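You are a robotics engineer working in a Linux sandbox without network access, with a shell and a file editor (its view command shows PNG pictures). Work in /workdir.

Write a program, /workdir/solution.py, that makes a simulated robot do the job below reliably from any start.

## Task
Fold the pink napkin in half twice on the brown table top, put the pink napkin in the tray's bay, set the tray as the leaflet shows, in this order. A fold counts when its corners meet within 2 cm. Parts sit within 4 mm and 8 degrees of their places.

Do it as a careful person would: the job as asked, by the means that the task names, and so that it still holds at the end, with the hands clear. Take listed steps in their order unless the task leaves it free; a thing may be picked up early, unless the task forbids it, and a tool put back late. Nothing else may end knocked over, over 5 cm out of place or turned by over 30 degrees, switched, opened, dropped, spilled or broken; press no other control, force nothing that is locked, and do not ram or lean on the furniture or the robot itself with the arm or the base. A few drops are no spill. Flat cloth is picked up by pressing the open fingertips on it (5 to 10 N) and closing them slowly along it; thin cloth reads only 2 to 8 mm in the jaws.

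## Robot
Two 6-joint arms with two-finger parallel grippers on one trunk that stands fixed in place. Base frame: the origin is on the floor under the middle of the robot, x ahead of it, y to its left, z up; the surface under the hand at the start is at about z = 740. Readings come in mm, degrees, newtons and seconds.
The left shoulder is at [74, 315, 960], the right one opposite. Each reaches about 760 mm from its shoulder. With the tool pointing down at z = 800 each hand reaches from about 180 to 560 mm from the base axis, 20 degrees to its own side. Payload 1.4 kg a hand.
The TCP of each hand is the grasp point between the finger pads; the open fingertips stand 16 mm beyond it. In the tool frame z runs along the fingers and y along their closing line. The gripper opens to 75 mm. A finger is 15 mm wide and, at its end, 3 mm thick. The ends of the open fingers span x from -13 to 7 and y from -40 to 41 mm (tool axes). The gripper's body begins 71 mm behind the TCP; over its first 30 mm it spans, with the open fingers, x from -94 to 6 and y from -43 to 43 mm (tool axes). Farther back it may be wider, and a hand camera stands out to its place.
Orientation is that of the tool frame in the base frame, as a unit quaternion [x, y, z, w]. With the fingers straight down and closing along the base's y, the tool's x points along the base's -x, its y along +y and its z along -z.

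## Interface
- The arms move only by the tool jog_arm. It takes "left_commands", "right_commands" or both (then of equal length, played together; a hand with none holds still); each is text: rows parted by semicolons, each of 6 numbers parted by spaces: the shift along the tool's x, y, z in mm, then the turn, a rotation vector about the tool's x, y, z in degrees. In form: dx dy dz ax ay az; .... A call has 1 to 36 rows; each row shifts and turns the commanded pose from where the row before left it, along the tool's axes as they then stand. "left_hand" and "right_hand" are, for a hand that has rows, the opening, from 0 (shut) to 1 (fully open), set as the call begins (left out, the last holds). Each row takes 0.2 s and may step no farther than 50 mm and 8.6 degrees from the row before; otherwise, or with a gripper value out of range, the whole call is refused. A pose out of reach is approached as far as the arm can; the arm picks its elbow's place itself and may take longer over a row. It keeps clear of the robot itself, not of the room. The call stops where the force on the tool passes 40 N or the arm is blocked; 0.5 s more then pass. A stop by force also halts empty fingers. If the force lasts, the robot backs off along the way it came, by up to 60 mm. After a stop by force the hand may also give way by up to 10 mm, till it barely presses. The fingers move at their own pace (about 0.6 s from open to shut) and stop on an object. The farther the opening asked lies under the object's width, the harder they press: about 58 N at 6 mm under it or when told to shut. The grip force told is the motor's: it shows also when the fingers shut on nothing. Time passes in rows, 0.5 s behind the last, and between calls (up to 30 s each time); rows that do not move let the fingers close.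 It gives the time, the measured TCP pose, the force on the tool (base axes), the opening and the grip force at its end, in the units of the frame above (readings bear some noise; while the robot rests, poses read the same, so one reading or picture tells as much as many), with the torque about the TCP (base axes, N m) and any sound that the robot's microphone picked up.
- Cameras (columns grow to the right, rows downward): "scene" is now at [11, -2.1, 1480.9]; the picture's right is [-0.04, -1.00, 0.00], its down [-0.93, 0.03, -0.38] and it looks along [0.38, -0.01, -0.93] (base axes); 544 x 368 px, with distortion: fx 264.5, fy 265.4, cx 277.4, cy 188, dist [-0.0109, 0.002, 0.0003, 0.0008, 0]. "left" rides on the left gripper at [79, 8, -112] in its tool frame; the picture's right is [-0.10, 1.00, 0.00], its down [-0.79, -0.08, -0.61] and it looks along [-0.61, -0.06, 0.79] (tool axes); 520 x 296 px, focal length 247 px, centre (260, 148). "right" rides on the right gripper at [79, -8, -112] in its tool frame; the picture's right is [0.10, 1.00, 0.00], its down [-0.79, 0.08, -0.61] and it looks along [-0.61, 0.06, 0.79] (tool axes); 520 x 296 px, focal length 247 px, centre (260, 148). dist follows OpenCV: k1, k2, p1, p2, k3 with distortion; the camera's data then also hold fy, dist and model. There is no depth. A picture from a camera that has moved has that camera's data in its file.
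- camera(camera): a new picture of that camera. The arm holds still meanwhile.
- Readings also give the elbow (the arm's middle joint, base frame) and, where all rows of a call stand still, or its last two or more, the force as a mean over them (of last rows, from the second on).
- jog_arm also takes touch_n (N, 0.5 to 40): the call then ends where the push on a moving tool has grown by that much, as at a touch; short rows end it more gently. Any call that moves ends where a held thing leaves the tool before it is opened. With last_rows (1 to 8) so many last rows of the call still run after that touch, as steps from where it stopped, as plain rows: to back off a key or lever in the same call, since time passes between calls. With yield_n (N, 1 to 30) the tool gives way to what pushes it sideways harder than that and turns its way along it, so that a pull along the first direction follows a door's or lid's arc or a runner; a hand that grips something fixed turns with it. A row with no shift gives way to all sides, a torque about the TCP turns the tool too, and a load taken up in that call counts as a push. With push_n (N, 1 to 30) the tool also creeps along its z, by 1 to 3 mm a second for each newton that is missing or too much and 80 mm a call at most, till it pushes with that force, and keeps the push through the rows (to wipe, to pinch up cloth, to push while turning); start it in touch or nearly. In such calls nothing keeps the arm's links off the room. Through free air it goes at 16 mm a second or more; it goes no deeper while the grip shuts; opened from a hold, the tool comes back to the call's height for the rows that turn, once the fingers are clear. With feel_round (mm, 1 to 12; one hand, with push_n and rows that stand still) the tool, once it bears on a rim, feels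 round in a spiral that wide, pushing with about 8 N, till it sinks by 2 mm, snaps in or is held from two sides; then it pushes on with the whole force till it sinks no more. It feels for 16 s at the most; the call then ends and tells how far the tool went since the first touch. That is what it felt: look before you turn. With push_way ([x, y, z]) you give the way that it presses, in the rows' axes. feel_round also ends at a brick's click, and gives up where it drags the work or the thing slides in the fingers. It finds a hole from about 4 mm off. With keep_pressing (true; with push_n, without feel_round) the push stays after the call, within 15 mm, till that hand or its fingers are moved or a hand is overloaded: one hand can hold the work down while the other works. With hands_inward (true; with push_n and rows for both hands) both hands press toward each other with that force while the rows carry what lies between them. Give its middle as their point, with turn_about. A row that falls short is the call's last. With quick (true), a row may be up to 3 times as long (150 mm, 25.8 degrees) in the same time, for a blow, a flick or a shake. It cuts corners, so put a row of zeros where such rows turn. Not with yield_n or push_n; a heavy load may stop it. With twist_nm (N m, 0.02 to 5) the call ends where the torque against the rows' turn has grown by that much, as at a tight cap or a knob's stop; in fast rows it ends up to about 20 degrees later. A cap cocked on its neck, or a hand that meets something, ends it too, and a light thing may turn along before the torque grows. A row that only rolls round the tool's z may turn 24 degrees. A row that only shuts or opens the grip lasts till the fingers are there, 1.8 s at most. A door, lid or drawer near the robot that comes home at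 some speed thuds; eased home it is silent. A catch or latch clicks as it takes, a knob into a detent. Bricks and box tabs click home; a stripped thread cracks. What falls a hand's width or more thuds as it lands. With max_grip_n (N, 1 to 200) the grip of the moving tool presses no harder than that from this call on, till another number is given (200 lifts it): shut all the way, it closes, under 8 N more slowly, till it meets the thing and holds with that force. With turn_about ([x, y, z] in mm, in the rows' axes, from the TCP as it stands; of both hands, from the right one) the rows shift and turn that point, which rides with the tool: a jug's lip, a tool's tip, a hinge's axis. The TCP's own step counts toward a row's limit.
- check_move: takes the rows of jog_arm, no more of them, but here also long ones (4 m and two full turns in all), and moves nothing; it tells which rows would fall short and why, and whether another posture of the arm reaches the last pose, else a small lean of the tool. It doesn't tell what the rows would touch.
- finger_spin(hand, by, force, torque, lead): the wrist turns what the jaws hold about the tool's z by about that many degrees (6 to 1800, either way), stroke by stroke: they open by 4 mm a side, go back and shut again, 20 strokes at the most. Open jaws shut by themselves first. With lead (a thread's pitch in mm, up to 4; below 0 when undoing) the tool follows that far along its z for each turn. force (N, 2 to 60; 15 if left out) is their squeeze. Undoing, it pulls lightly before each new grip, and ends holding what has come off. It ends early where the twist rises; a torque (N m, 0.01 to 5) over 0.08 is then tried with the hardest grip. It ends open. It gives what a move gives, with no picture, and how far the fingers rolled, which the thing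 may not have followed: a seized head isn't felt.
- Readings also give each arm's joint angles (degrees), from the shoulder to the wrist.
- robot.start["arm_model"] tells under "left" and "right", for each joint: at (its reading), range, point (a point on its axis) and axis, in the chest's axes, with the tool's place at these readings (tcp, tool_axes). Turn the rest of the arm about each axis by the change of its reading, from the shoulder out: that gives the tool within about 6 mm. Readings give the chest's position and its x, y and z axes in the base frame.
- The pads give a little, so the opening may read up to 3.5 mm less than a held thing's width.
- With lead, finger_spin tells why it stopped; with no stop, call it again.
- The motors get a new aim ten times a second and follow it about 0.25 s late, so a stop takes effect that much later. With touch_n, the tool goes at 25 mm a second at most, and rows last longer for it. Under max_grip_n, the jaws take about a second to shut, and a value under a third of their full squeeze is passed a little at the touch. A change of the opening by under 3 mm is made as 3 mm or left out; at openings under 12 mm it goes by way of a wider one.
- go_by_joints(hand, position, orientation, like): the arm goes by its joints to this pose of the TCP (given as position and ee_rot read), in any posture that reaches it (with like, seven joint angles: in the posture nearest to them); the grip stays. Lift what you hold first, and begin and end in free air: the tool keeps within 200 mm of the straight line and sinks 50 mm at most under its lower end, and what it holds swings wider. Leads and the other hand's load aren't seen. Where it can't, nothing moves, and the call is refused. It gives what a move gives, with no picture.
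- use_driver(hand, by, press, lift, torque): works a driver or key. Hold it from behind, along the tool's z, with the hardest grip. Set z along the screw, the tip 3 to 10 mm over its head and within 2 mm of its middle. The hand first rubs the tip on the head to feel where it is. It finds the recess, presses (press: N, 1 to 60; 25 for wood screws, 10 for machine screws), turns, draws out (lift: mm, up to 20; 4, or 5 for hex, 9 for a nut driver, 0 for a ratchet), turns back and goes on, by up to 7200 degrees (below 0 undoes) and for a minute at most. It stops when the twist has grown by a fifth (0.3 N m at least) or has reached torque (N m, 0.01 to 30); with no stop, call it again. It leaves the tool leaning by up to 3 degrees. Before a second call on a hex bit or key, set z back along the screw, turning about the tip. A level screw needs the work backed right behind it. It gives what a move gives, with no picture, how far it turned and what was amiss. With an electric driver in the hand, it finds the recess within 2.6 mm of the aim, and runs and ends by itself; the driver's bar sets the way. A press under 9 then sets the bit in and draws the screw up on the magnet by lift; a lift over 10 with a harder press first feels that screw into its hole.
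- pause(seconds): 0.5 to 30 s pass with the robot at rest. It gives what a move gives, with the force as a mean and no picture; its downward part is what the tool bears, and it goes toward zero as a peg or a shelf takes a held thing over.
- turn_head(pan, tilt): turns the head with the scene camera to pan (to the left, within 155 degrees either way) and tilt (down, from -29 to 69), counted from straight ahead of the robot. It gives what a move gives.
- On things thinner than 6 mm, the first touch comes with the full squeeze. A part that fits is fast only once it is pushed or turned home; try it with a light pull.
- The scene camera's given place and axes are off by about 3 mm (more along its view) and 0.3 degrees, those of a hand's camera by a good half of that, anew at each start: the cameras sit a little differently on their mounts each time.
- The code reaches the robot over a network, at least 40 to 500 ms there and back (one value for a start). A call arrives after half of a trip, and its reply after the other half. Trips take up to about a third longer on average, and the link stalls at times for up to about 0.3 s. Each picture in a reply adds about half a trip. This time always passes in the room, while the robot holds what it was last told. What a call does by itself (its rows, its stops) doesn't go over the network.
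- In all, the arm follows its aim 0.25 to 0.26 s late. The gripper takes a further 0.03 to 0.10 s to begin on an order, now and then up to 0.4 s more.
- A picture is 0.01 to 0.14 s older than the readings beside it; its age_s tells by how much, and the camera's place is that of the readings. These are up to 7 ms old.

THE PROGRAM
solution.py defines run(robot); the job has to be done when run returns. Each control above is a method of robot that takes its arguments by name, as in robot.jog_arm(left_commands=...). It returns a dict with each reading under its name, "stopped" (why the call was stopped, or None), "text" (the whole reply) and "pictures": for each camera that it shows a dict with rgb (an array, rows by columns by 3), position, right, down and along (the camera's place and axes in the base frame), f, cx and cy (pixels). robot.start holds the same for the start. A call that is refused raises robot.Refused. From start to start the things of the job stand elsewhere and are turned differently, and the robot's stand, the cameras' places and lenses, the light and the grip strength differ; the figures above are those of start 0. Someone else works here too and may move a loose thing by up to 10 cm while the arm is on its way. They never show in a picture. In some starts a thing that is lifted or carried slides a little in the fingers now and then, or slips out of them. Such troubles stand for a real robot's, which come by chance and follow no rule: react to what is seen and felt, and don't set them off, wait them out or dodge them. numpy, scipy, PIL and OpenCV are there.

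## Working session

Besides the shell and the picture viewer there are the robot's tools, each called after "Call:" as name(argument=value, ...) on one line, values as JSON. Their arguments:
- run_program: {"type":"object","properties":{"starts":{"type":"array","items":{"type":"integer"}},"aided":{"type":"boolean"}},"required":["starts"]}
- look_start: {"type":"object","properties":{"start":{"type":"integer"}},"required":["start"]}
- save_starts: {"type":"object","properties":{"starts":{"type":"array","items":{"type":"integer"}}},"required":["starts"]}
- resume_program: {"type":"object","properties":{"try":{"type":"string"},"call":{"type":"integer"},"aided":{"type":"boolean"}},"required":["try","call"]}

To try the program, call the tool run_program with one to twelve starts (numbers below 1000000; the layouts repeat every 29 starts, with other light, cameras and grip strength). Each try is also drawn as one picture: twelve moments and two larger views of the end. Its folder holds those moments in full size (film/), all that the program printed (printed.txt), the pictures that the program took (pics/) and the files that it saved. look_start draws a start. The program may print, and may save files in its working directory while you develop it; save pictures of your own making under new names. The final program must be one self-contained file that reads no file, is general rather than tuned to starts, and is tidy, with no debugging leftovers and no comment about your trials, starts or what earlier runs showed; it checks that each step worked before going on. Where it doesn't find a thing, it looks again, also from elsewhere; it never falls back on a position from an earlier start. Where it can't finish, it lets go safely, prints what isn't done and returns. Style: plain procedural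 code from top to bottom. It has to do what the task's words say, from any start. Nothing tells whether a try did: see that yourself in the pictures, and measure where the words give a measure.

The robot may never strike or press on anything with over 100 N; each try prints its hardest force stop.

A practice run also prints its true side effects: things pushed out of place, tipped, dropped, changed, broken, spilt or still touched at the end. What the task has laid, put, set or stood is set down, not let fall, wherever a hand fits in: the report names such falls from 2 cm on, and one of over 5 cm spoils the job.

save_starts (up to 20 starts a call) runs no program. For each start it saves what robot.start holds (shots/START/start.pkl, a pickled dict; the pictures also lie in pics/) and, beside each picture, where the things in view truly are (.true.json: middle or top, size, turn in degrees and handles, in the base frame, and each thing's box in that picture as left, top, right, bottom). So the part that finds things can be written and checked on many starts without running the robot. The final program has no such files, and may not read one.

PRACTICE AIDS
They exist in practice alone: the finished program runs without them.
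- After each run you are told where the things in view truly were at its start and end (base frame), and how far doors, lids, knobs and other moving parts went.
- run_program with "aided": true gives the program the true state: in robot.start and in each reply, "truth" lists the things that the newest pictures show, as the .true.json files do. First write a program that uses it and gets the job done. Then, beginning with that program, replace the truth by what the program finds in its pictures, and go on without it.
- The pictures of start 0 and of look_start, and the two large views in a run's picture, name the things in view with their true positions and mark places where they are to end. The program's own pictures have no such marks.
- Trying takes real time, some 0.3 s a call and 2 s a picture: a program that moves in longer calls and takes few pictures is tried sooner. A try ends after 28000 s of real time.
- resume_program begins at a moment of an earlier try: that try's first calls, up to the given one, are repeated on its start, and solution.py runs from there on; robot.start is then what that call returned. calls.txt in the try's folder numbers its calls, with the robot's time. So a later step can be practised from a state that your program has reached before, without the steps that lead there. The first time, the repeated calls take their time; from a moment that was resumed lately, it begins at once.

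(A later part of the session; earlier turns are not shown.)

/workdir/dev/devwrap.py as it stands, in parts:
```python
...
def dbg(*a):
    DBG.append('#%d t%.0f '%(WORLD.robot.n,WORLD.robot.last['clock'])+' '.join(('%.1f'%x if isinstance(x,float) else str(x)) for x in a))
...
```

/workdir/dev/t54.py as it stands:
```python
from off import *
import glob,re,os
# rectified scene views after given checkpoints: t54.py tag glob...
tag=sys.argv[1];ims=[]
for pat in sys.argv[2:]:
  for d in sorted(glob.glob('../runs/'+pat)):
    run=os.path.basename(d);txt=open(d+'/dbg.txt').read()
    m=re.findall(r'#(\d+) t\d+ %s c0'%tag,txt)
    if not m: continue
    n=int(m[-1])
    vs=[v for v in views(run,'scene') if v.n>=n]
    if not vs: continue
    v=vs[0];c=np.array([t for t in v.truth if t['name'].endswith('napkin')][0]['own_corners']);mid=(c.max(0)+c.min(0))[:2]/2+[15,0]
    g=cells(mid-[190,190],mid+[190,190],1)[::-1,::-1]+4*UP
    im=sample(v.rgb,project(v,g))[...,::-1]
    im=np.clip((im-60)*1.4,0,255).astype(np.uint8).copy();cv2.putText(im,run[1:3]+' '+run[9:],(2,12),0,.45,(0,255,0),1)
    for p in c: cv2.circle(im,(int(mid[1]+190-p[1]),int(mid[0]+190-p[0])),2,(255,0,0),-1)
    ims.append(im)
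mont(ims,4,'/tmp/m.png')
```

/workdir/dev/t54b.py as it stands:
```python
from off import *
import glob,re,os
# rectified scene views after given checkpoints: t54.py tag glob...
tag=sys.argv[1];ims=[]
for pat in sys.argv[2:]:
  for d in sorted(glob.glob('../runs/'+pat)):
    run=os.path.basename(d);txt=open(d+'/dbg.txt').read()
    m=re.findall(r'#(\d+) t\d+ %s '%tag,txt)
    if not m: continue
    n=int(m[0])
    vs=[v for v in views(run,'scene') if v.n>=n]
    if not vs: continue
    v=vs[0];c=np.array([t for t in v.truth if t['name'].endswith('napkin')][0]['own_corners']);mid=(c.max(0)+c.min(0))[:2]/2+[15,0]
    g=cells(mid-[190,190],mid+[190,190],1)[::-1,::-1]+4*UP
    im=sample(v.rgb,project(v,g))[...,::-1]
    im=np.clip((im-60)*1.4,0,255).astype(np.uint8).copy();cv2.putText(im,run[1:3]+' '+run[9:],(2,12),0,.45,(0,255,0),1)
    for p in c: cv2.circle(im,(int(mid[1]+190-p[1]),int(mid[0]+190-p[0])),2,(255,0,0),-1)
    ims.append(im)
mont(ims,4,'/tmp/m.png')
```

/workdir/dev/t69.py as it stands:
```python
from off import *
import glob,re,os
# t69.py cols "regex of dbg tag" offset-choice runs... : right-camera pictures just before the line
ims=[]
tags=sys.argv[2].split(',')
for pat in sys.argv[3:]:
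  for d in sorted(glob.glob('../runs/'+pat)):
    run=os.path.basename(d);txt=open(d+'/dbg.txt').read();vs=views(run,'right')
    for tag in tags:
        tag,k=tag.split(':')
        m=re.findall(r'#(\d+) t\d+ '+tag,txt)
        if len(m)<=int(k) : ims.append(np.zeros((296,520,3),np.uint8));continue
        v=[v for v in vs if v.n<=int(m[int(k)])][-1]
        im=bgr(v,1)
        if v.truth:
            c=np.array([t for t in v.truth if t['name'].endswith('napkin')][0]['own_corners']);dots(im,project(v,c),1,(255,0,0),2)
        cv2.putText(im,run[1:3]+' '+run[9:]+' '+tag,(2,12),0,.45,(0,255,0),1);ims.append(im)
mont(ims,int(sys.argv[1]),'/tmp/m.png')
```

Call:
run_program(starts=[321,323,331,338,340,343,350,352,360,367,369,372], aided=true)

```text
start 321: the program ran to its end; ended at 436 s after 186 calls; force stops 0; side effects: none; picture: runs/076_start321/film.png
truly, at the start (base frame, mm): pink napkin middle [458.0, -47.0, 740.0], its own corners [[290.0, 119.0, 741.0], [295.0, -205.0, 741.0], [618.0, -205.0, 742.0], [613.0, 117.0, 741.0]], 100% lying open; brown table top top [640.0, -50.0, 740.0], turned -90.0 degrees; tray's bay top [415.0, -375.0, 748.0], turned -90.0 degrees; toasting flute middle [422.0, 195.0, 799.0], turned 22.0 degrees; copper bottle sleeve middle [312.0, 185.0, 762.0], turned -170.0 degrees; slim vase middle [331.0, 293.0, 782.0], turned 145.0 degrees; toasting flute middle [482.0, 460.0, 799.0], turned -135.0 degrees; small sparkling wine bottle middle [583.0, 229.0, 832.0], turned 134.0 degrees; silk rose middle [473.0, 407.0, 749.0], turned -99.0 degrees; rose block middle [460.0, 335.0, 761.0], turned -90.0 degrees; oak toast tray middle [450.0, -375.0, 754.0], turned -90.0 degrees
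truly, at the end (base frame, mm): pink napkin middle [410.0, -379.0, 752.0], its own corners [[477.0, -293.0, 750.0], [484.0, -299.0, 750.0], [486.0, -301.0, 750.0], [477.0, -300.0, 749.0]], 27% lying open; brown table top top [640.0, -50.0, 740.0], turned -90.0 degrees; tray's bay top [415.0, -375.0, 748.0], turned -90.0 degrees; toasting flute middle [422.0, 195.0, 799.0], turned 22.0 degrees; copper bottle sleeve middle [312.0, 185.0, 762.0], turned -170.0 degrees; slim vase middle [331.0, 293.0, 782.0], turned 145.0 degrees; toasting flute middle [482.0, 460.0, 799.0], turned -135.0 degrees; small sparkling wine bottle middle [583.0, 229.0, 832.0], turned 134.0 degrees; silk rose middle [473.0, 407.0, 749.0], turned -99.0 degrees; rose block middle [460.0, 335.0, 761.0], turned -90.0 degrees; oak toast tray middle [450.0, -375.0, 754.0], turned -90.0 degrees

start 323: the program ran to its end; ended at 461 s after 185 calls; force stops 0; side effects: none; picture: runs/076_start323/film.png
truly, at the start (base frame, mm): pink napkin middle [555.0, -9.0, 740.0], its own corners [[397.0, 166.0, 741.0], [383.0, -157.0, 741.0], [704.0, -176.0, 743.0], [719.0, 146.0, 741.0]], 100% lying open; brown table top top [690.0, 0.0, 740.0], turned -90.0 degrees; tray's bay top [465.0, -325.0, 748.0], turned -90.0 degrees; toasting flute middle [582.0, 306.0, 799.0], turned -46.0 degrees; copper bottle sleeve middle [384.0, 266.0, 762.0], turned -86.0 degrees; slim vase middle [430.0, 343.0, 782.0], turned -8.0 degrees; toasting flute middle [553.0, 214.0, 799.0], turned 30.0 degrees; small sparkling wine bottle middle [503.0, 307.0, 832.0], turned -79.0 degrees; silk rose middle [736.0, 367.0, 749.0], turned -60.0 degrees; rose block middle [510.0, 385.0, 761.0],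 turned -90.0 degrees; oak toast tray middle [500.0, -325.0, 754.0], turned -90.0 degrees
truly, at the end (base frame, mm): pink napkin middle [463.0, -334.0, 752.0], its own corners [[544.0, -276.0, 749.0], [548.0, -257.0, 749.0], [545.0, -251.0, 749.0], [545.0, -283.0, 749.0]], 28% lying open; brown table top top [690.0, 0.0, 740.0], turned -90.0 degrees; tray's bay top [465.0, -325.0, 748.0], turned -90.0 degrees; toasting flute middle [582.0, 306.0, 799.0], turned -46.0 degrees; copper bottle sleeve middle [384.0, 266.0, 762.0], turned -86.0 degrees; slim vase middle [430.0, 343.0, 782.0], turned -8.0 degrees; toasting flute middle [553.0, 214.0, 799.0], turned 30.0 degrees; small sparkling wine bottle middle [503.0, 307.0, 832.0], turned -79.0 degrees; silk rose middle [736.0, 367.0, 749.0], turned -60.0 degrees; rose block middle [510.0, 385.0, 761.0], turned -90.0 degrees; oak toast tray middle [500.0, -325.0, 754.0], turned -90.0 degrees

start 331: the program ran to its end; ended at 442 s after 189 calls; force stops 0; side effects: none; picture: runs/076_start331/film.png
truly, at the start (base frame, mm): pink napkin middle [531.0, -64.0, 740.0], its own corners [[364.0, 103.0, 741.0], [367.0, -220.0, 741.0], [689.0, -223.0, 743.0], [687.0, 99.0, 741.0]], 100% lying open; brown table top top [690.0, -50.0, 740.0], turned -90.0 degrees; tray's bay top [465.0, -375.0, 748.0], turned -90.0 degrees; toasting flute middle [369.0, 345.0, 799.0], turned 78.0 degrees; copper bottle sleeve middle [755.0, 194.0, 762.0], turned 29.0 degrees; slim vase middle [529.0, 406.0, 782.0], turned 112.0 degrees; toasting flute middle [392.0, 172.0, 799.0], turned 145.0 degrees; small sparkling wine bottle middle [502.0, 239.0, 832.0], turned -180.0 degrees; silk rose middle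 [614.0, 271.0, 749.0], turned 32.0 degrees; rose block middle [510.0, 335.0, 761.0], turned -90.0 degrees; oak toast tray middle [500.0, -375.0, 754.0], turned -90.0 degrees
truly, at the end (base frame, mm): pink napkin middle [462.0, -375.0, 752.0], its own corners [[532.0, -305.0, 749.0], [535.0, -278.0, 749.0], [549.0, -308.0, 749.0], [534.0, -312.0, 749.0]], 30% lying open; brown table top top [690.0, -50.0, 740.0], turned -90.0 degrees; tray's bay top [465.0, -375.0, 748.0], turned -90.0 degrees; toasting flute middle [369.0, 345.0, 799.0], turned 78.0 degrees; copper bottle sleeve middle [755.0, 194.0, 762.0], turned 29.0 degrees; slim vase middle [529.0, 406.0, 782.0], turned 112.0 degrees; toasting flute middle [392.0, 172.0, 799.0], turned 145.0 degrees; small sparkling wine bottle middle [502.0, 239.0, 832.0], turned -180.0 degrees; silk rose middle [614.0, 271.0, 749.0], turned 32.0 degrees; rose block middle [510.0, 335.0, 761.0], turned -90.0 degrees; oak toast tray middle [500.0, -375.0, 754.0], turned -90.0 degrees

start 338: the program ran to its end; ended at 485 s after 177 calls; force stops 0; side effects: toast napkin is still touched; picture: runs/076_start338/film.png
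truly, at the start (base frame, mm): pink napkin middle [399.0, -110.0, 740.0], its own corners [[238.0, 63.0, 741.0], [229.0, -260.0, 741.0], [551.0, -275.0, 742.0], [561.0, 47.0, 741.0]], 100% lying open; brown table top top [590.0, -100.0, 740.0], turned -90.0 degrees; tray's bay top [365.0, -425.0, 748.0], turned -90.0 degrees; toasting flute middle [309.0, 113.0, 799.0], turned 35.0 degrees; copper bottle sleeve middle [695.0, 143.0, 762.0], turned -71.0 degrees; slim vase middle [494.0, 233.0, 782.0], turned 52.0 degrees; toasting flute middle [458.0, 368.0, 799.0], turned -93.0 degrees; small sparkling wine bottle middle [363.0, 192.0, 832.0], turned 88.0 degrees; silk rose middle [379.0, 351.0, 750.0], turned 76.0 degrees; rose block middle [388.0, 309.0, 761.0], turned -87.0 degrees; oak toast tray middle [400.0, -425.0, 754.0], turned -90.0 degrees
truly, at the end (base frame, mm): pink napkin middle [437.0, -22.0, 745.0], its own corners [[520.0, 23.0, 741.0], [530.0, 44.0, 741.0], [529.0, 45.0, 744.0], [519.0, 19.0, 741.0]], 27% lying open; brown table top top [590.0, -100.0, 740.0], turned -90.0 degrees; tray's bay top [365.0, -425.0, 748.0], turned -90.0 degrees; toasting flute middle [307.0, 197.0, 762.0], turned 8.0 degrees; copper bottle sleeve middle [695.0, 143.0, 762.0], turned -71.0 degrees; slim vase middle [494.0, 233.0, 782.0], turned 52.0 degrees; toasting flute middle [458.0, 368.0, 799.0], turned -93.0 degrees; small sparkling wine bottle middle [363.0, 192.0, 832.0], turned 88.0 degrees; oak toast tray middle [400.0, -425.0, 754.0], turned -90.0 degrees; leaflet middle [786.0, -233.0, 873.0], turned -89.0 degrees

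start 340: the program ran to its end; ended at 499 s after 201 calls; force stops 0; side effects: none; picture: runs/076_start340/film.png
truly, at the start (base frame, mm): pink napkin middle [533.0, -9.0, 740.0], its own corners [[370.0, 162.0, 741.0], [365.0, -162.0, 741.0], [687.0, -172.0, 743.0], [693.0, 150.0, 741.0]], 100% lying open; brown table top top [690.0, 0.0, 740.0], turned -90.0 degrees; tray's bay top [465.0, -325.0, 748.0], turned -90.0 degrees; toasting flute middle [594.0, 264.0, 799.0], turned -78.0 degrees; copper bottle sleeve middle [510.0, 268.0, 762.0], turned -69.0 degrees; slim vase middle [505.0, 510.0, 782.0], turned -66.0 degrees; toasting flute middle [742.0, 350.0, 799.0], turned -63.0 degrees; small sparkling wine bottle middle [432.0, 391.0, 832.0], turned 82.0 degrees; silk rose middle [397.0, 270.0, 749.0], turned -180.0 degrees; rose block middle [510.0, 385.0, 761.0], turned -90.0 degrees; oak toast tray middle [500.0, -325.0, 754.0], turned -90.0 degrees
truly, at the end (base frame, mm): pink napkin middle [442.0, 3.0, 742.0], its own corners [[517.0, 174.0, 741.0], [522.0, -146.0, 741.0], [492.0, -163.0, 743.0], [521.0, 153.0, 741.0]], 52% lying open; brown table top top [690.0, 0.0, 740.0], turned -90.0 degrees; tray's bay top [465.0, -325.0, 748.0], turned -90.0 degrees; toasting flute middle [594.0, 264.0, 799.0], turned -78.0 degrees; copper bottle sleeve middle [510.0, 268.0, 762.0], turned -69.0 degrees; slim vase middle [505.0, 510.0, 782.0], turned -66.0 degrees; toasting flute middle [742.0, 350.0, 799.0], turned -63.0 degrees; small sparkling wine bottle middle [432.0, 391.0, 832.0], turned 82.0 degrees; silk rose middle [428.0, 324.0, 749.0], turned 135.0 degrees; oak toast tray middle [500.0, -325.0, 754.0], turned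 -90.0 degrees
A mishap: the fingers have missed the napkin.
A mishap: the fingers have missed the napkin.

start 343: the program ran to its end; ended at 449 s after 192 calls; force stops 0; side effects: none; picture: runs/076_start343/film.png
truly, at the start (base frame, mm): pink napkin middle [532.0, -49.0, 740.0], its own corners [[367.0, 120.0, 741.0], [366.0, -203.0, 741.0], [688.0, -210.0, 744.0], [690.0, 112.0, 741.0]], 100% lying open; brown table top top [640.0, -50.0, 740.0], turned -90.0 degrees; tray's bay top [415.0, -375.0, 748.0], turned -90.0 degrees; toasting flute middle [425.0, 430.0, 799.0], turned 76.0 degrees; copper bottle sleeve middle [329.0, 192.0, 762.0], turned -61.0 degrees; slim vase middle [639.0, 226.0, 782.0], turned -89.0 degrees; toasting flute middle [423.0, 184.0, 799.0], turned 94.0 degrees; small sparkling wine bottle middle [618.0, 318.0, 832.0], turned -68.0 degrees; silk rose middle [305.0, 357.0, 749.0], turned 65.0 degrees; rose block middle [460.0, 335.0, 761.0], turned -90.0 degrees; oak toast tray middle [450.0, -375.0, 754.0], turned -90.0 degrees
truly, at the end (base frame, mm): pink napkin middle [414.0, -376.0, 751.0], its own corners [[480.0, -305.0, 749.0], [489.0, -278.0, 749.0], [493.0, -293.0, 749.0], [481.0, -310.0, 749.0]], 30% lying open; brown table top top [640.0, -50.0, 740.0], turned -90.0 degrees; tray's bay top [415.0, -375.0, 748.0], turned -90.0 degrees; toasting flute middle [425.0, 430.0, 799.0], turned 76.0 degrees; copper bottle sleeve middle [329.0, 192.0, 762.0], turned -61.0 degrees; slim vase middle [639.0, 226.0, 782.0], turned -89.0 degrees; toasting flute middle [423.0, 184.0, 799.0], turned 94.0 degrees; small sparkling wine bottle middle [618.0, 318.0, 832.0], turned -68.0 degrees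; silk rose middle [305.0, 357.0, 749.0], turned 65.0 degrees; rose block middle [460.0, 335.0, 761.0], turned -90.0 degrees; oak toast tray middle [450.0, -375.0, 754.0], turned -90.0 degrees

start 350: the program ran to its end; ended at 397 s after 188 calls; force stops 0; side effects: none; picture: runs/076_start350/film.png
truly, at the start (base frame, mm): pink napkin middle [458.0, -47.0, 740.0], its own corners [[290.0, 119.0, 741.0], [295.0, -205.0, 741.0], [618.0, -205.0, 742.0], [613.0, 117.0, 741.0]], 100% lying open; brown table top top [640.0, -50.0, 740.0], turned -90.0 degrees; tray's bay top [415.0, -375.0, 748.0], turned -90.0 degrees; toasting flute middle [422.0, 195.0, 799.0], turned 22.0 degrees; copper bottle sleeve middle [312.0, 185.0, 762.0], turned -170.0 degrees; slim vase middle [331.0, 293.0, 782.0], turned 145.0 degrees; toasting flute middle [482.0, 460.0, 799.0], turned -135.0 degrees; small sparkling wine bottle middle [583.0, 229.0, 832.0], turned 134.0 degrees; silk rose middle [473.0, 407.0, 749.0], turned -99.0 degrees; rose block middle [460.0, 335.0, 761.0], turned -90.0 degrees; oak toast tray middle [450.0, -375.0, 754.0], turned -90.0 degrees
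truly, at the end (base frame, mm): pink napkin middle [420.0, -382.0, 751.0], its own corners [[466.0, -283.0, 750.0], [483.0, -291.0, 749.0], [486.0, -298.0, 749.0], [468.0, -290.0, 749.0]], 28% lying open; brown table top top [640.0, -50.0, 740.0], turned -90.0 degrees; tray's bay top [415.0, -375.0, 748.0], turned -90.0 degrees; toasting flute middle [422.0, 195.0, 799.0], turned 22.0 degrees; copper bottle sleeve middle [312.0, 185.0, 762.0], turned -170.0 degrees; slim vase middle [331.0, 293.0, 782.0], turned 145.0 degrees; toasting flute middle [482.0, 460.0, 799.0], turned -135.0 degrees; small sparkling wine bottle middle [583.0, 229.0, 832.0], turned 134.0 degrees; silk rose middle [473.0, 407.0, 749.0], turned -99.0 degrees; rose block middle [460.0, 335.0, 761.0], turned -90.0 degrees; oak toast tray middle [450.0, -375.0, 754.0], turned -90.0 degrees

start 352: the program ran to its end; ended at 415 s after 181 calls; force stops 0; side effects: none; picture: runs/076_start352/film.png
truly, at the start (base frame, mm): pink napkin middle [555.0, -9.0, 740.0], its own corners [[397.0, 166.0, 741.0], [383.0, -157.0, 741.0], [704.0, -176.0, 743.0], [719.0, 146.0, 741.0]], 100% lying open; brown table top top [690.0, 0.0, 740.0], turned -90.0 degrees; tray's bay top [465.0, -325.0, 748.0], turned -90.0 degrees; toasting flute middle [582.0, 306.0, 799.0], turned -46.0 degrees; copper bottle sleeve middle [384.0, 266.0, 762.0], turned -86.0 degrees; slim vase middle [430.0, 343.0, 782.0], turned -8.0 degrees; toasting flute middle [553.0, 214.0, 799.0], turned 30.0 degrees; small sparkling wine bottle middle [503.0, 307.0, 832.0], turned -79.0 degrees; silk rose middle [736.0, 367.0, 749.0], turned -60.0 degrees; rose block middle [510.0, 385.0, 761.0],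 turned -90.0 degrees; oak toast tray middle [500.0, -325.0, 754.0], turned -90.0 degrees
truly, at the end (base frame, mm): pink napkin middle [474.0, -332.0, 752.0], its own corners [[558.0, -275.0, 749.0], [560.0, -256.0, 749.0], [557.0, -254.0, 749.0], [557.0, -282.0, 749.0]], 28% lying open; brown table top top [690.0, 0.0, 740.0], turned -90.0 degrees; tray's bay top [465.0, -325.0, 748.0], turned -90.0 degrees; toasting flute middle [582.0, 306.0, 799.0], turned -46.0 degrees; copper bottle sleeve middle [384.0, 266.0, 762.0], turned -86.0 degrees; slim vase middle [430.0, 343.0, 782.0], turned -8.0 degrees; toasting flute middle [553.0, 214.0, 799.0], turned 30.0 degrees; small sparkling wine bottle middle [503.0, 307.0, 832.0], turned -79.0 degrees; silk rose middle [736.0, 367.0, 749.0], turned -60.0 degrees; rose block middle [510.0, 385.0, 761.0], turned -90.0 degrees; oak toast tray middle [500.0, -325.0, 754.0], turned -90.0 degrees

start 360: the program ran to its end; ended at 449 s after 191 calls; force stops 0; side effects: none; picture: runs/076_start360/film.png
truly, at the start (base frame, mm): pink napkin middle [531.0, -64.0, 740.0], its own corners [[364.0, 103.0, 741.0], [367.0, -220.0, 741.0], [689.0, -223.0, 743.0], [687.0, 99.0, 741.0]], 100% lying open; brown table top top [690.0, -50.0, 740.0], turned -90.0 degrees; tray's bay top [465.0, -375.0, 748.0], turned -90.0 degrees; toasting flute middle [369.0, 345.0, 799.0], turned 78.0 degrees; copper bottle sleeve middle [755.0, 194.0, 762.0], turned 29.0 degrees; slim vase middle [529.0, 406.0, 782.0], turned 112.0 degrees; toasting flute middle [392.0, 172.0, 799.0], turned 145.0 degrees; small sparkling wine bottle middle [502.0, 239.0, 832.0], turned -180.0 degrees; silk rose middle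 [614.0, 271.0, 749.0], turned 32.0 degrees; oak toast tray middle [500.0, -375.0, 754.0], turned -90.0 degrees; rose block middle [510.0, 335.0, 761.0], turned -90.0 degrees
truly, at the end (base frame, mm): pink napkin middle [481.0, -382.0, 752.0], its own corners [[546.0, -302.0, 749.0], [563.0, -304.0, 749.0], [560.0, -308.0, 750.0], [548.0, -305.0, 749.0]], 27% lying open; brown table top top [690.0, -50.0, 740.0], turned -90.0 degrees; tray's bay top [465.0, -375.0, 748.0], turned -90.0 degrees; toasting flute middle [369.0, 345.0, 799.0], turned 78.0 degrees; copper bottle sleeve middle [755.0, 194.0, 762.0], turned 29.0 degrees; slim vase middle [529.0, 406.0, 782.0], turned 112.0 degrees; toasting flute middle [392.0, 172.0, 799.0], turned 144.0 degrees; small sparkling wine bottle middle [502.0, 239.0, 832.0], turned -180.0 degrees; silk rose middle [614.0, 271.0, 749.0], turned 32.0 degrees; rose block middle [510.0, 335.0, 761.0], turned -90.0 degrees; oak toast tray middle [500.0, -375.0, 754.0], turned -90.0 degrees

start 367: the program ran to its end; ended at 482 s after 181 calls; force stops 0; side effects: toast napkin is still touched; picture: runs/076_start367/film.png
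truly, at the start (base frame, mm): pink napkin middle [399.0, -110.0, 740.0], its own corners [[238.0, 63.0, 741.0], [229.0, -260.0, 741.0], [551.0, -275.0, 742.0], [561.0, 47.0, 741.0]], 100% lying open; brown table top top [590.0, -100.0, 740.0], turned -90.0 degrees; tray's bay top [365.0, -425.0, 748.0], turned -90.0 degrees; toasting flute middle [309.0, 113.0, 799.0], turned 35.0 degrees; copper bottle sleeve middle [695.0, 143.0, 762.0], turned -71.0 degrees; slim vase middle [494.0, 233.0, 782.0], turned 52.0 degrees; toasting flute middle [458.0, 368.0, 799.0], turned -93.0 degrees; small sparkling wine bottle middle [363.0, 192.0, 832.0], turned 88.0 degrees; silk rose middle [379.0, 351.0, 750.0], turned 76.0 degrees; rose block middle [388.0, 309.0, 761.0], turned -87.0 degrees; oak toast tray middle [400.0, -425.0, 754.0], turned -90.0 degrees
truly, at the end (base frame, mm): pink napkin middle [394.0, -12.0, 755.0], its own corners [[473.0, 32.0, 741.0], [484.0, 39.0, 741.0], [482.0, 40.0, 741.0], [474.0, 26.0, 741.0]], 22% lying open; brown table top top [590.0, -100.0, 740.0], turned -90.0 degrees; toasting flute middle [315.0, 195.0, 763.0], turned 4.0 degrees; copper bottle sleeve middle [695.0, 143.0, 762.0], turned -71.0 degrees; slim vase middle [494.0, 233.0, 782.0], turned 52.0 degrees; toasting flute middle [458.0, 368.0, 799.0], turned -93.0 degrees; small sparkling wine bottle middle [363.0, 192.0, 832.0], turned 88.0 degrees; rose block middle [388.0, 309.0, 761.0], turned -87.0 degrees; oak toast tray middle [400.0, -425.0, 754.0], turned -90.0 degrees; leaflet middle [786.0, -233.0, 873.0], turned -89.0 degrees

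start 369: the program ran to its end; ended at 382 s after 177 calls; force stops 0; side effects: none; picture: runs/076_start369/film.png
truly, at the start (base frame, mm): pink napkin middle [533.0, -9.0, 740.0], its own corners [[370.0, 162.0, 741.0], [365.0, -162.0, 741.0], [687.0, -172.0, 743.0], [693.0, 150.0, 741.0]], 100% lying open; brown table top top [690.0, 0.0, 740.0], turned -90.0 degrees; tray's bay top [465.0, -325.0, 748.0], turned -90.0 degrees; toasting flute middle [594.0, 264.0, 799.0], turned -78.0 degrees; copper bottle sleeve middle [510.0, 268.0, 762.0], turned -69.0 degrees; slim vase middle [505.0, 510.0, 782.0], turned -66.0 degrees; toasting flute middle [742.0, 350.0, 799.0], turned -63.0 degrees; small sparkling wine bottle middle [432.0, 391.0, 832.0], turned 82.0 degrees; silk rose middle [397.0, 270.0, 749.0], turned -180.0 degrees; rose block middle [510.0, 385.0, 761.0], turned -90.0 degrees; oak toast tray middle [500.0, -325.0, 754.0], turned -90.0 degrees
truly, at the end (base frame, mm): pink napkin middle [464.0, -329.0, 751.0], its own corners [[544.0, -247.0, 750.0], [536.0, -252.0, 751.0], [536.0, -257.0, 752.0], [543.0, -254.0, 749.0]], 26% lying open; brown table top top [690.0, 0.0, 740.0], turned -90.0 degrees; tray's bay top [465.0, -325.0, 748.0], turned -90.0 degrees; toasting flute middle [594.0, 264.0, 799.0], turned -78.0 degrees; copper bottle sleeve middle [510.0, 268.0, 762.0], turned -69.0 degrees; slim vase middle [505.0, 510.0, 782.0], turned -66.0 degrees; toasting flute middle [742.0, 350.0, 799.0], turned -63.0 degrees; small sparkling wine bottle middle [432.0, 391.0, 832.0], turned 82.0 degrees; silk rose middle [397.0, 270.0, 749.0], turned -180.0 degrees; rose block middle [510.0, 385.0, 761.0], turned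 -90.0 degrees; oak toast tray middle [500.0, -325.0, 754.0], turned -90.0 degrees

start 372: the program ran to its end; ended at 438 s after 179 calls; force stops 0; side effects: none; picture: runs/076_start372/film.png
truly, at the start (base frame, mm): pink napkin middle [532.0, -49.0, 740.0], its own corners [[367.0, 120.0, 741.0], [366.0, -203.0, 741.0], [688.0, -210.0, 744.0], [690.0, 112.0, 741.0]], 100% lying open; brown table top top [640.0, -50.0, 740.0], turned -90.0 degrees; tray's bay top [415.0, -375.0, 748.0], turned -90.0 degrees; toasting flute middle [425.0, 430.0, 799.0], turned 76.0 degrees; copper bottle sleeve middle [329.0, 192.0, 762.0], turned -61.0 degrees; slim vase middle [639.0, 226.0, 782.0], turned -89.0 degrees; toasting flute middle [423.0, 184.0, 799.0], turned 94.0 degrees; small sparkling wine bottle middle [618.0, 318.0, 832.0], turned -68.0 degrees; silk rose middle [305.0, 357.0, 749.0], turned 65.0 degrees; rose block middle [460.0, 335.0, 761.0], turned -90.0 degrees; oak toast tray middle [450.0, -375.0, 754.0], turned -90.0 degrees
truly, at the end (base frame, mm): pink napkin middle [416.0, -386.0, 752.0], its own corners [[477.0, -324.0, 749.0], [513.0, -303.0, 749.0], [512.0, -310.0, 750.0], [479.0, -333.0, 749.0]], 30% lying open; brown table top top [640.0, -50.0, 740.0], turned -90.0 degrees; tray's bay top [415.0, -375.0, 748.0], turned -90.0 degrees; toasting flute middle [425.0, 430.0, 799.0], turned 76.0 degrees; copper bottle sleeve middle [325.0, 194.0, 762.0], turned -65.0 degrees; slim vase middle [639.0, 226.0, 782.0], turned -89.0 degrees; toasting flute middle [423.0, 184.0, 799.0], turned 94.0 degrees; small sparkling wine bottle middle [618.0, 318.0, 832.0], turned -68.0 degrees; silk rose middle [305.0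, 357.0, 749.0], turned 65.0 degrees; rose block middle [460.0, 335.0, 761.0], turned -90.0 degrees; oak toast tray middle [450.0, -375.0, 754.0], turned -90.0 degrees
```

```bash
cd /workdir/dev; cat > t79.py <<'E'
import glob,re,sys,numpy as np
# per-stage offsets of the top pair from the bottom pair
def nums(s): return np.array([float(x) for x in re.findall(r'-?\d+\.?\d*',re.sub(r'c\d(-c\d)?','',s))])
for d in sorted(sum((glob.glob('../runs/'+g) for g in sys.argv[1:]),[])):
    L=[l.split(' ',2)[2] for l in open(d+'/dbg.txt').read().split('\n') if l.count(' ')>2]
    o=d[9:11]+' '+d[17:];on=0
    for l in L:
        t=l.split()[0]
        if t=='NAP2': on=1;n=nums(l);o+=' [%d,%d %d,%d]'%(n[3],n[4],n[9],n[10])
        if not on: continue
        if t=='VAR': o+=l[3:]
        if t=='MISHAP': o+=' !'+l.split()[-3]
        if t in('landed','alone','rolled','NAP3','crease','corner','there','NAP4'):
            n=nums(l[len(t):])
            if 'MAX' not in l: o+=' %s(w%.1f)'%(t[:3],n[-2] if t=='crease' else n[-1]);continue
            o+=' %s(%d,%d %d,%d%s%s)'%(t[:3] if t[0]!='N' else t,n[4],n[8],n[5],n[9],' z%d'%max(n[12:14]) if max(n[12:14])>6 else '',' w%.1f'%(n[-2] if t=='crease' else n[-1]) if t in('crease','corner') else '')
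            if t[0]=='N': o+='=%d t%d'%(n[15],n[16])+('\n      ' if t=='NAP3' else '')
    print(o)
E
python3 t79.py '076*'; python3 t54b.py NAP3 '076*'
```

```text
76 321 [742,-1 0,-2] A cre(w1.7) cor(w2.0) lan(0,-37 -3,-40 z42) alo(1,-38 -2,-41 z43) NAP3(1,-1 3,-1)=8 t31
       cre(3,-1 6,-2 w2.0) cor(3,-1 6,-2 w3.3) alo(3,-1 6,-2) the(7,-6 9,-7) NAP4(7,-6 9,-8)=12 t42
76 323 [741,2 1,-2] N1 cre(w2.0) cor(w2.0) lan(-1,-34 -4,-38 z46) NAP3(7,11 3,20)=26 t28
       cre(7,11 4,18 w3.4) cor(8,11 5,19 w3.4) alo(8,12 5,19) the(4,17 1,24) NAP4(4,19 1,25)=32 t35
76 331 [744,2 -2,-3] N3 cre(w1.8) cor(w2.1) lan(3,-37 -3,-41 z38) rol(3,-36 -3,-40 z42) alo(3,-36 -3,-40 z42) NAP3(14,-36 12,-40 z23)=45 t28
       cre(15,-39 12,-42 z22 w2.8) cor(15,-38 13,-42 z21 w8.4) alo(15,-39 13,-43 z20) the(3,27 17,-4) NAP4(3,27 17,-3)=34 t33
76 338 [744,0 -1,-4] N1 cre(w1.9) cor(w2.2) lan(-5,-31 -9,-33 z37) NAP3(7,22 2,-34 z7)=56 t43
       cre(10,21 9,22 w4.1)
76 340 [741,3 0,-30] A !missed A !missed A
76 343 [742,0 0,-2] N3 cre(w2.0) cor(w2.1) lan(4,-39 2,-42 z41) rol(10,-35 7,-39 z48) alo(10,-35 7,-39 z48) NAP3(20,-47 18,-42 z27)=57 t29
       cre(21,-47 18,-41 z27 w1.7) cor(17,-54 16,-48 z14 w3.6) alo(17,-54 16,-48 z14) the(9,27 13,12) NAP4(9,27 13,12)=33 t30
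76 350 [742,-2 0,-1] A cre(w1.9) cor(w1.9) lan(16,-45 12,-48 z39) alo(15,-45 11,-48 z39) NAP3(17,-5 18,-7)=19 t24
       cre(18,-4 19,-7 w1.6) cor(16,-5 17,-10 w3.0) alo(16,-6 17,-11) the(17,-8 20,-14) NAP4(17,-8 20,-15)=25 t28
76 352 [744,0 -2,-4] N1 cre(w1.8) cor(w2.2) lan(-8,-30 -14,-34 z43) NAP3(4,17 -2,20)=25 t32
       cre(2,17 -3,20 w1.4) cor(2,17 -2,20 w2.5) alo(2,17 -3,20) the(2,19 -1,21) NAP4(2,19 -1,21)=28 t39
76 360 [741,1 1,-3] N3 cre(w1.9) cor(w2.2) lan(0,-31 -6,-35 z42) rol(14,-33 8,-37 z48) alo(14,-33 8,-37 z47) NAP3(21,11 20,8 z9)=26 t21
       cre(21,13 21,10 w1.9) cor(17,7 14,3 w3.5) alo(17,7 14,3) the(17,-2 15,-7) NAP4(17,-2 14,-6)=17 t32
76 367 [744,1 -2,-3] N1 cre(w1.9) cor(w2.2) lan(1,-35 -2,-37 z34) NAP3(14,10 12,14)=21 t24
       cre(10,11 8,12 w3.5)
76 369 [742,-1 0,-1] A cre(w1.9) cor(w2.2) lan(-2,-55 -5,-59 z70) alo(-2,-55 -5,-59 z70) NAP3(-10,-5 -5,-11)=12 t27
       cre(-9,-5 -5,-11 w2.7) cor(-8,-6 -4,-12 w2.7) alo(-8,-6 -4,-12) the(-8,-5 -8,-11) NAP4(-8,-5 -8,-10)=13 t31
76 372 [744,3 -2,-2] N3 cre(w1.9) cor(w2.1) lan(9,-32 3,-37 z40) rol(20,-33 14,-37 z48) alo(21,-33 15,-37 z48) NAP3(28,13 33,-45 z29)=61 t31
       cre(28,13 30,-47 z28 w3.3) cor(32,23 29,-49 w2.8) alo(33,24 29,-48) the(36,19 35,13) NAP4(36,21 35,14)=45 t32
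```

View /tmp/m.png

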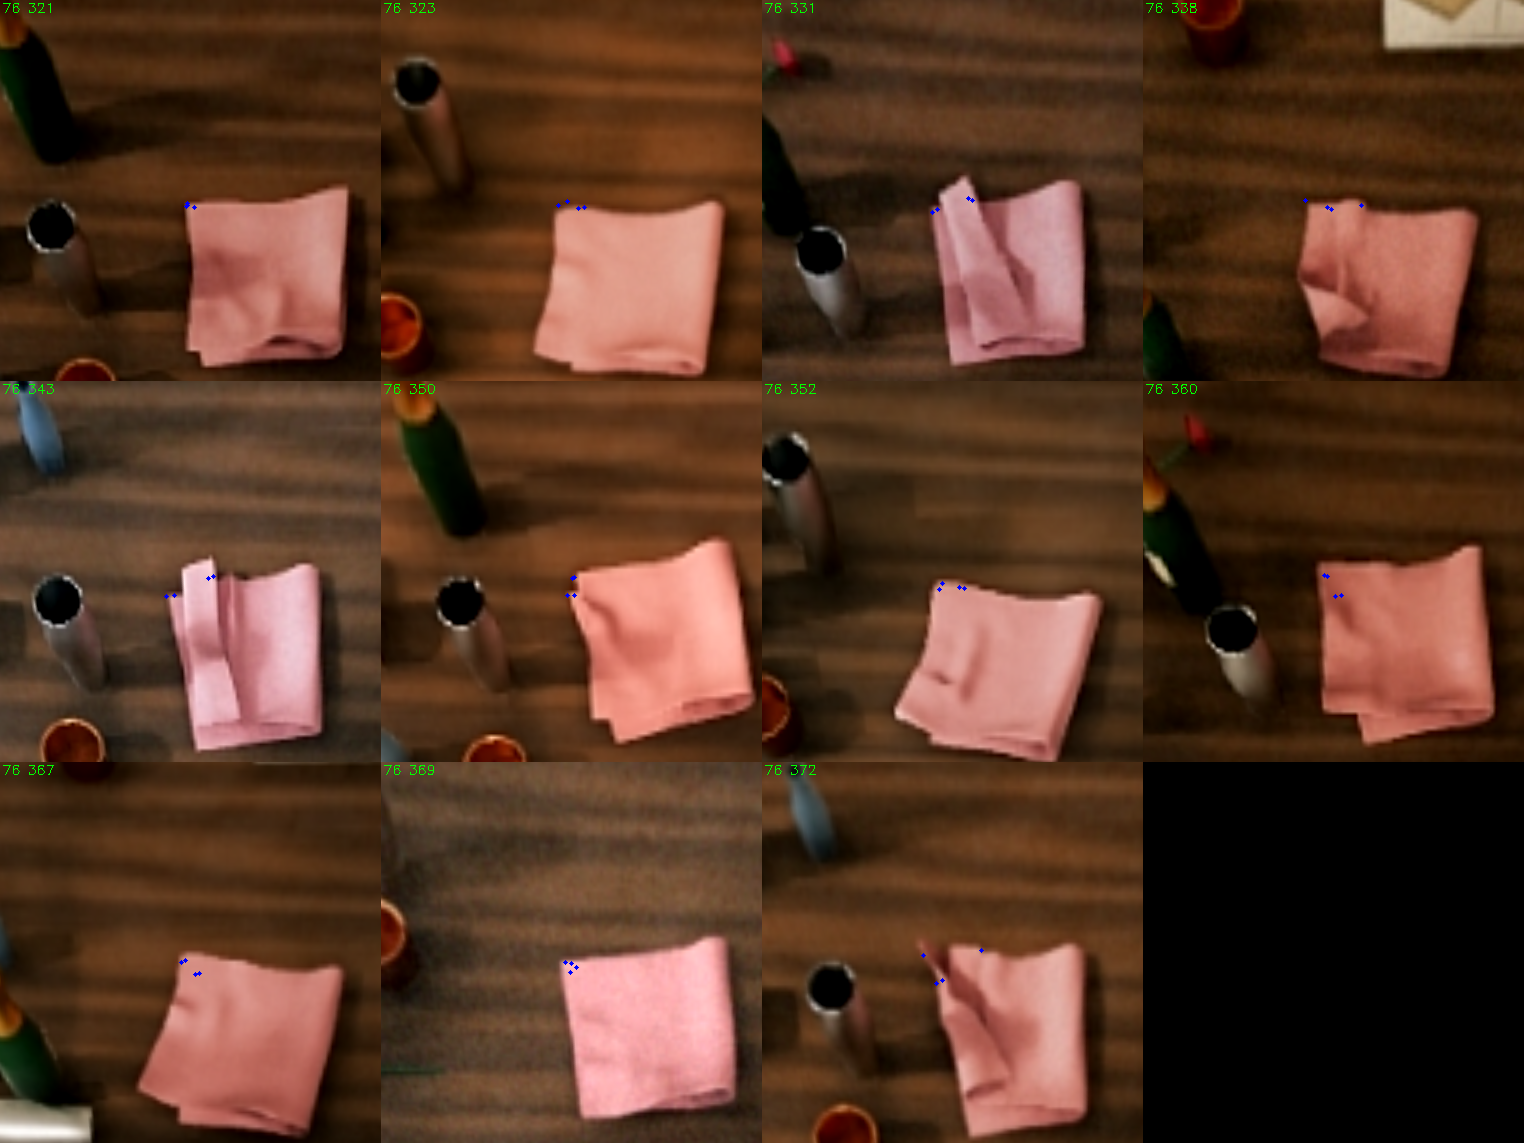

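```bash
cd /workdir/dev; grep -v "slide\|PEEP\|still\|CHECKP\|cal " ../runs/076_start340/dbg.txt | cut -d' ' -f2- | sed 's/  */ /g' | cut -c1-170; for s in 369 350 321; do awk '/NAP2/{f=1} /NAP3/{f=0} f' ../runs/076_start$s/dbg.txt | grep " end \|tips\|SHORT\|STOP" | cut -c1-220; done; python3 t69.py 4 "PEEP mid:0,end :0,PEEP landed:0,NAP3:0" 076_start{321,350,369,323}; cp /tmp/m.png /tmp/m1.png; python3 t54b.py NAP1 076_start340 076_start369; cp /tmp/m.png /tmp/m2.png;python3 t54b.py NAP2 076_start340 076_start369; python3 -c "
import cv2,numpy as np
cv2.imwrite('/tmp/m2.png',np.hstack([cv2.imread('/tmp/m2.png')[:,:762],cv2.imread('/tmp/m.png')[:,:762]]))"
```

```text
t8 fittings [690. 0. 740.] leaf [756. 30. -6.] 0.73 tray [ 501. -325.9 -0.5] 0.19 301
t47 survey lost
t65 7 bo 61/42 1 | sl 52/45 2 | va 71/82 4 | bl 72/0 !!12 | fl 83/51 8 | fl 80/63 5 | ro_ 60/67 2
t113 line [413.6 -2.5 -1.1] 319.0
t113 lay [593. -6.1 0. ] [0 0] 0 -301
t145 pinched c0 [390 162 741] c3 [282 -9 0] c1 [ -7 -322 0] c2-c1 [285 -9 2] top 25.0 [2.0, 2.0]
t154 hang c0 [309 154 969] c3 [ 24 -7 -223] c1 [ -5 -314 -1] c2-c1 [ 8 -12 -222] top 276.0 [2.0, 2.0]
t161 laid c0 [562 157 741] c3 [-211 -13 0] c1 [ 5 -318 1] c2-c1 [-207 -18 -1] top 27.0 [2.0, 2.0]
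t166 NAP1 c0 [562 156 741] c3 [-211 -12 0] c1 [ 11 -319 1] c2-c1 [-213 -16 -1] top 17.0 [16.0, 16.0]
t178 line [516.7 -16.3 1.9] 320.7 depth 268.1
t178 lay [379.3 3.2 1.9] [0 0] 30 220.0
t214 pinched c0 [545 159 741] c3 [-175 -16 0] c1 [ 47 -315 1] c2-c1 [-208 -24 -1] top 21.0 [2.3, 0.4]
t233 pinched c0 [549 157 741] c3 [-181 -28 0] c1 [ 15 -316 0] c2-c1 [-147 -32 0] top 28.0 [2.3, 2.3]
t238 hang c0 [601 175 776] c3 [ -1 -14 -5] c1 [ 21 -314 21] c2-c1 [-17 -20 5] top 187.0 [2.3, 2.3]
t246 laid c0 [519 175 741] c3 [ 3 -21 0] c1 [ 1 -321 1] c2-c1 [-29 -15 0] top 27.0 [2.3, 2.3]
t265 NAP2 c0 [518 174 741] c3 [ 3 -21 0] c1 [ 3 -320 0] c2-c1 [-30 -17 2] top 27.0 [16.4, 16.4]
t265 VAR A
t265 strip [ 361.9 -159.5 -0.2] corner [158.3 -1.3] [159. 14.1 0. ] 325.0 c [154 334 159 14 129 -3 157 313]
t293 MISHAP the fingers have missed the napkin
t310 survey lost ro 0.02/0.52
t327 7 bo 61/42 1 | sl 52/45 2 | va 71/82 4 | bl 72/0 !!12 | fl 83/51 8 | fl 80/63 5 | ro_ 69/67 1
t327 VAR A
t327 strip [ 362.6 -162.6 1. ] corner [162.9 2.4] [158.4 14.3 0. ] 325.7 c [160 333 159 13 129 -2 164 312]
t352 MISHAP the fingers have missed the napkin
t369 survey lost bo 0.62/0.63 sl 0.64/0.64 va 0.69/0.69 fl 0.75/0.75 fl 0.73/0.73 ro 0.53/0.52
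t460 7 bl 72/0 !!12 | bo 60/34 0 | sl 56/33 2 | va 77/33 1 | fl 70/34 2 | fl 63/33 4 | ro_ 75/54 3
t460 VAR A
t460 strip [ 362.6 -162.8 1. ] corner [162.9 -0.7] [158.4 14.6 0. ] 326.1 c [160 334 159 13 129 -2 163 312]
#125 t276 end [153.8 243.5   0. ] guess [150.  245.6] c [149 233 141 148 137 143 148 228] holds [-134.9   28. ] [-28.9  30. ]
#126 t278 SHORT ["left hand out of reach, approached as far as the arm can: row 5 (row 5: the arm would meet the robot's body; short by 7.0 mm and 0.0 degrees)"]
#127 t279 SHORT ["left hand out of reach, approached as far as the arm can: row 5 (row 5: the arm would meet the robot's body; short by 7.0 mm and 0.0 degrees)"]
#128 t280 tips -22,-47,42 -124,-74,55 miss 3,-18,33 -1,-21,32
#131 t282 SHORT ["left hand out of reach, approached as far as the arm can: row 1 (row 1: the arm would meet the robot's body; short by 43.0 mm and 5.0 degrees)"]
#133 t287 end [167.  291.4   0. ] guess [153.4 283.5] c [147 284 144 195 140 191 146 279] holds [-134.7   35.1] [-25.8  31.6]
#134 t290 tips 6,-40,12 -109,-62,21 miss 0,2,-1 4,2,2
#133 t311 end [170.5 270.3   0. ] guess [146.8 281.2] c [143 271 142 191 139 187 142 264] holds [-132.8   26.6] [-29.   28.9]
#134 t314 tips -22,-30,11 -127,-49,21 miss 0,4,-1 -1,-1,1
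```

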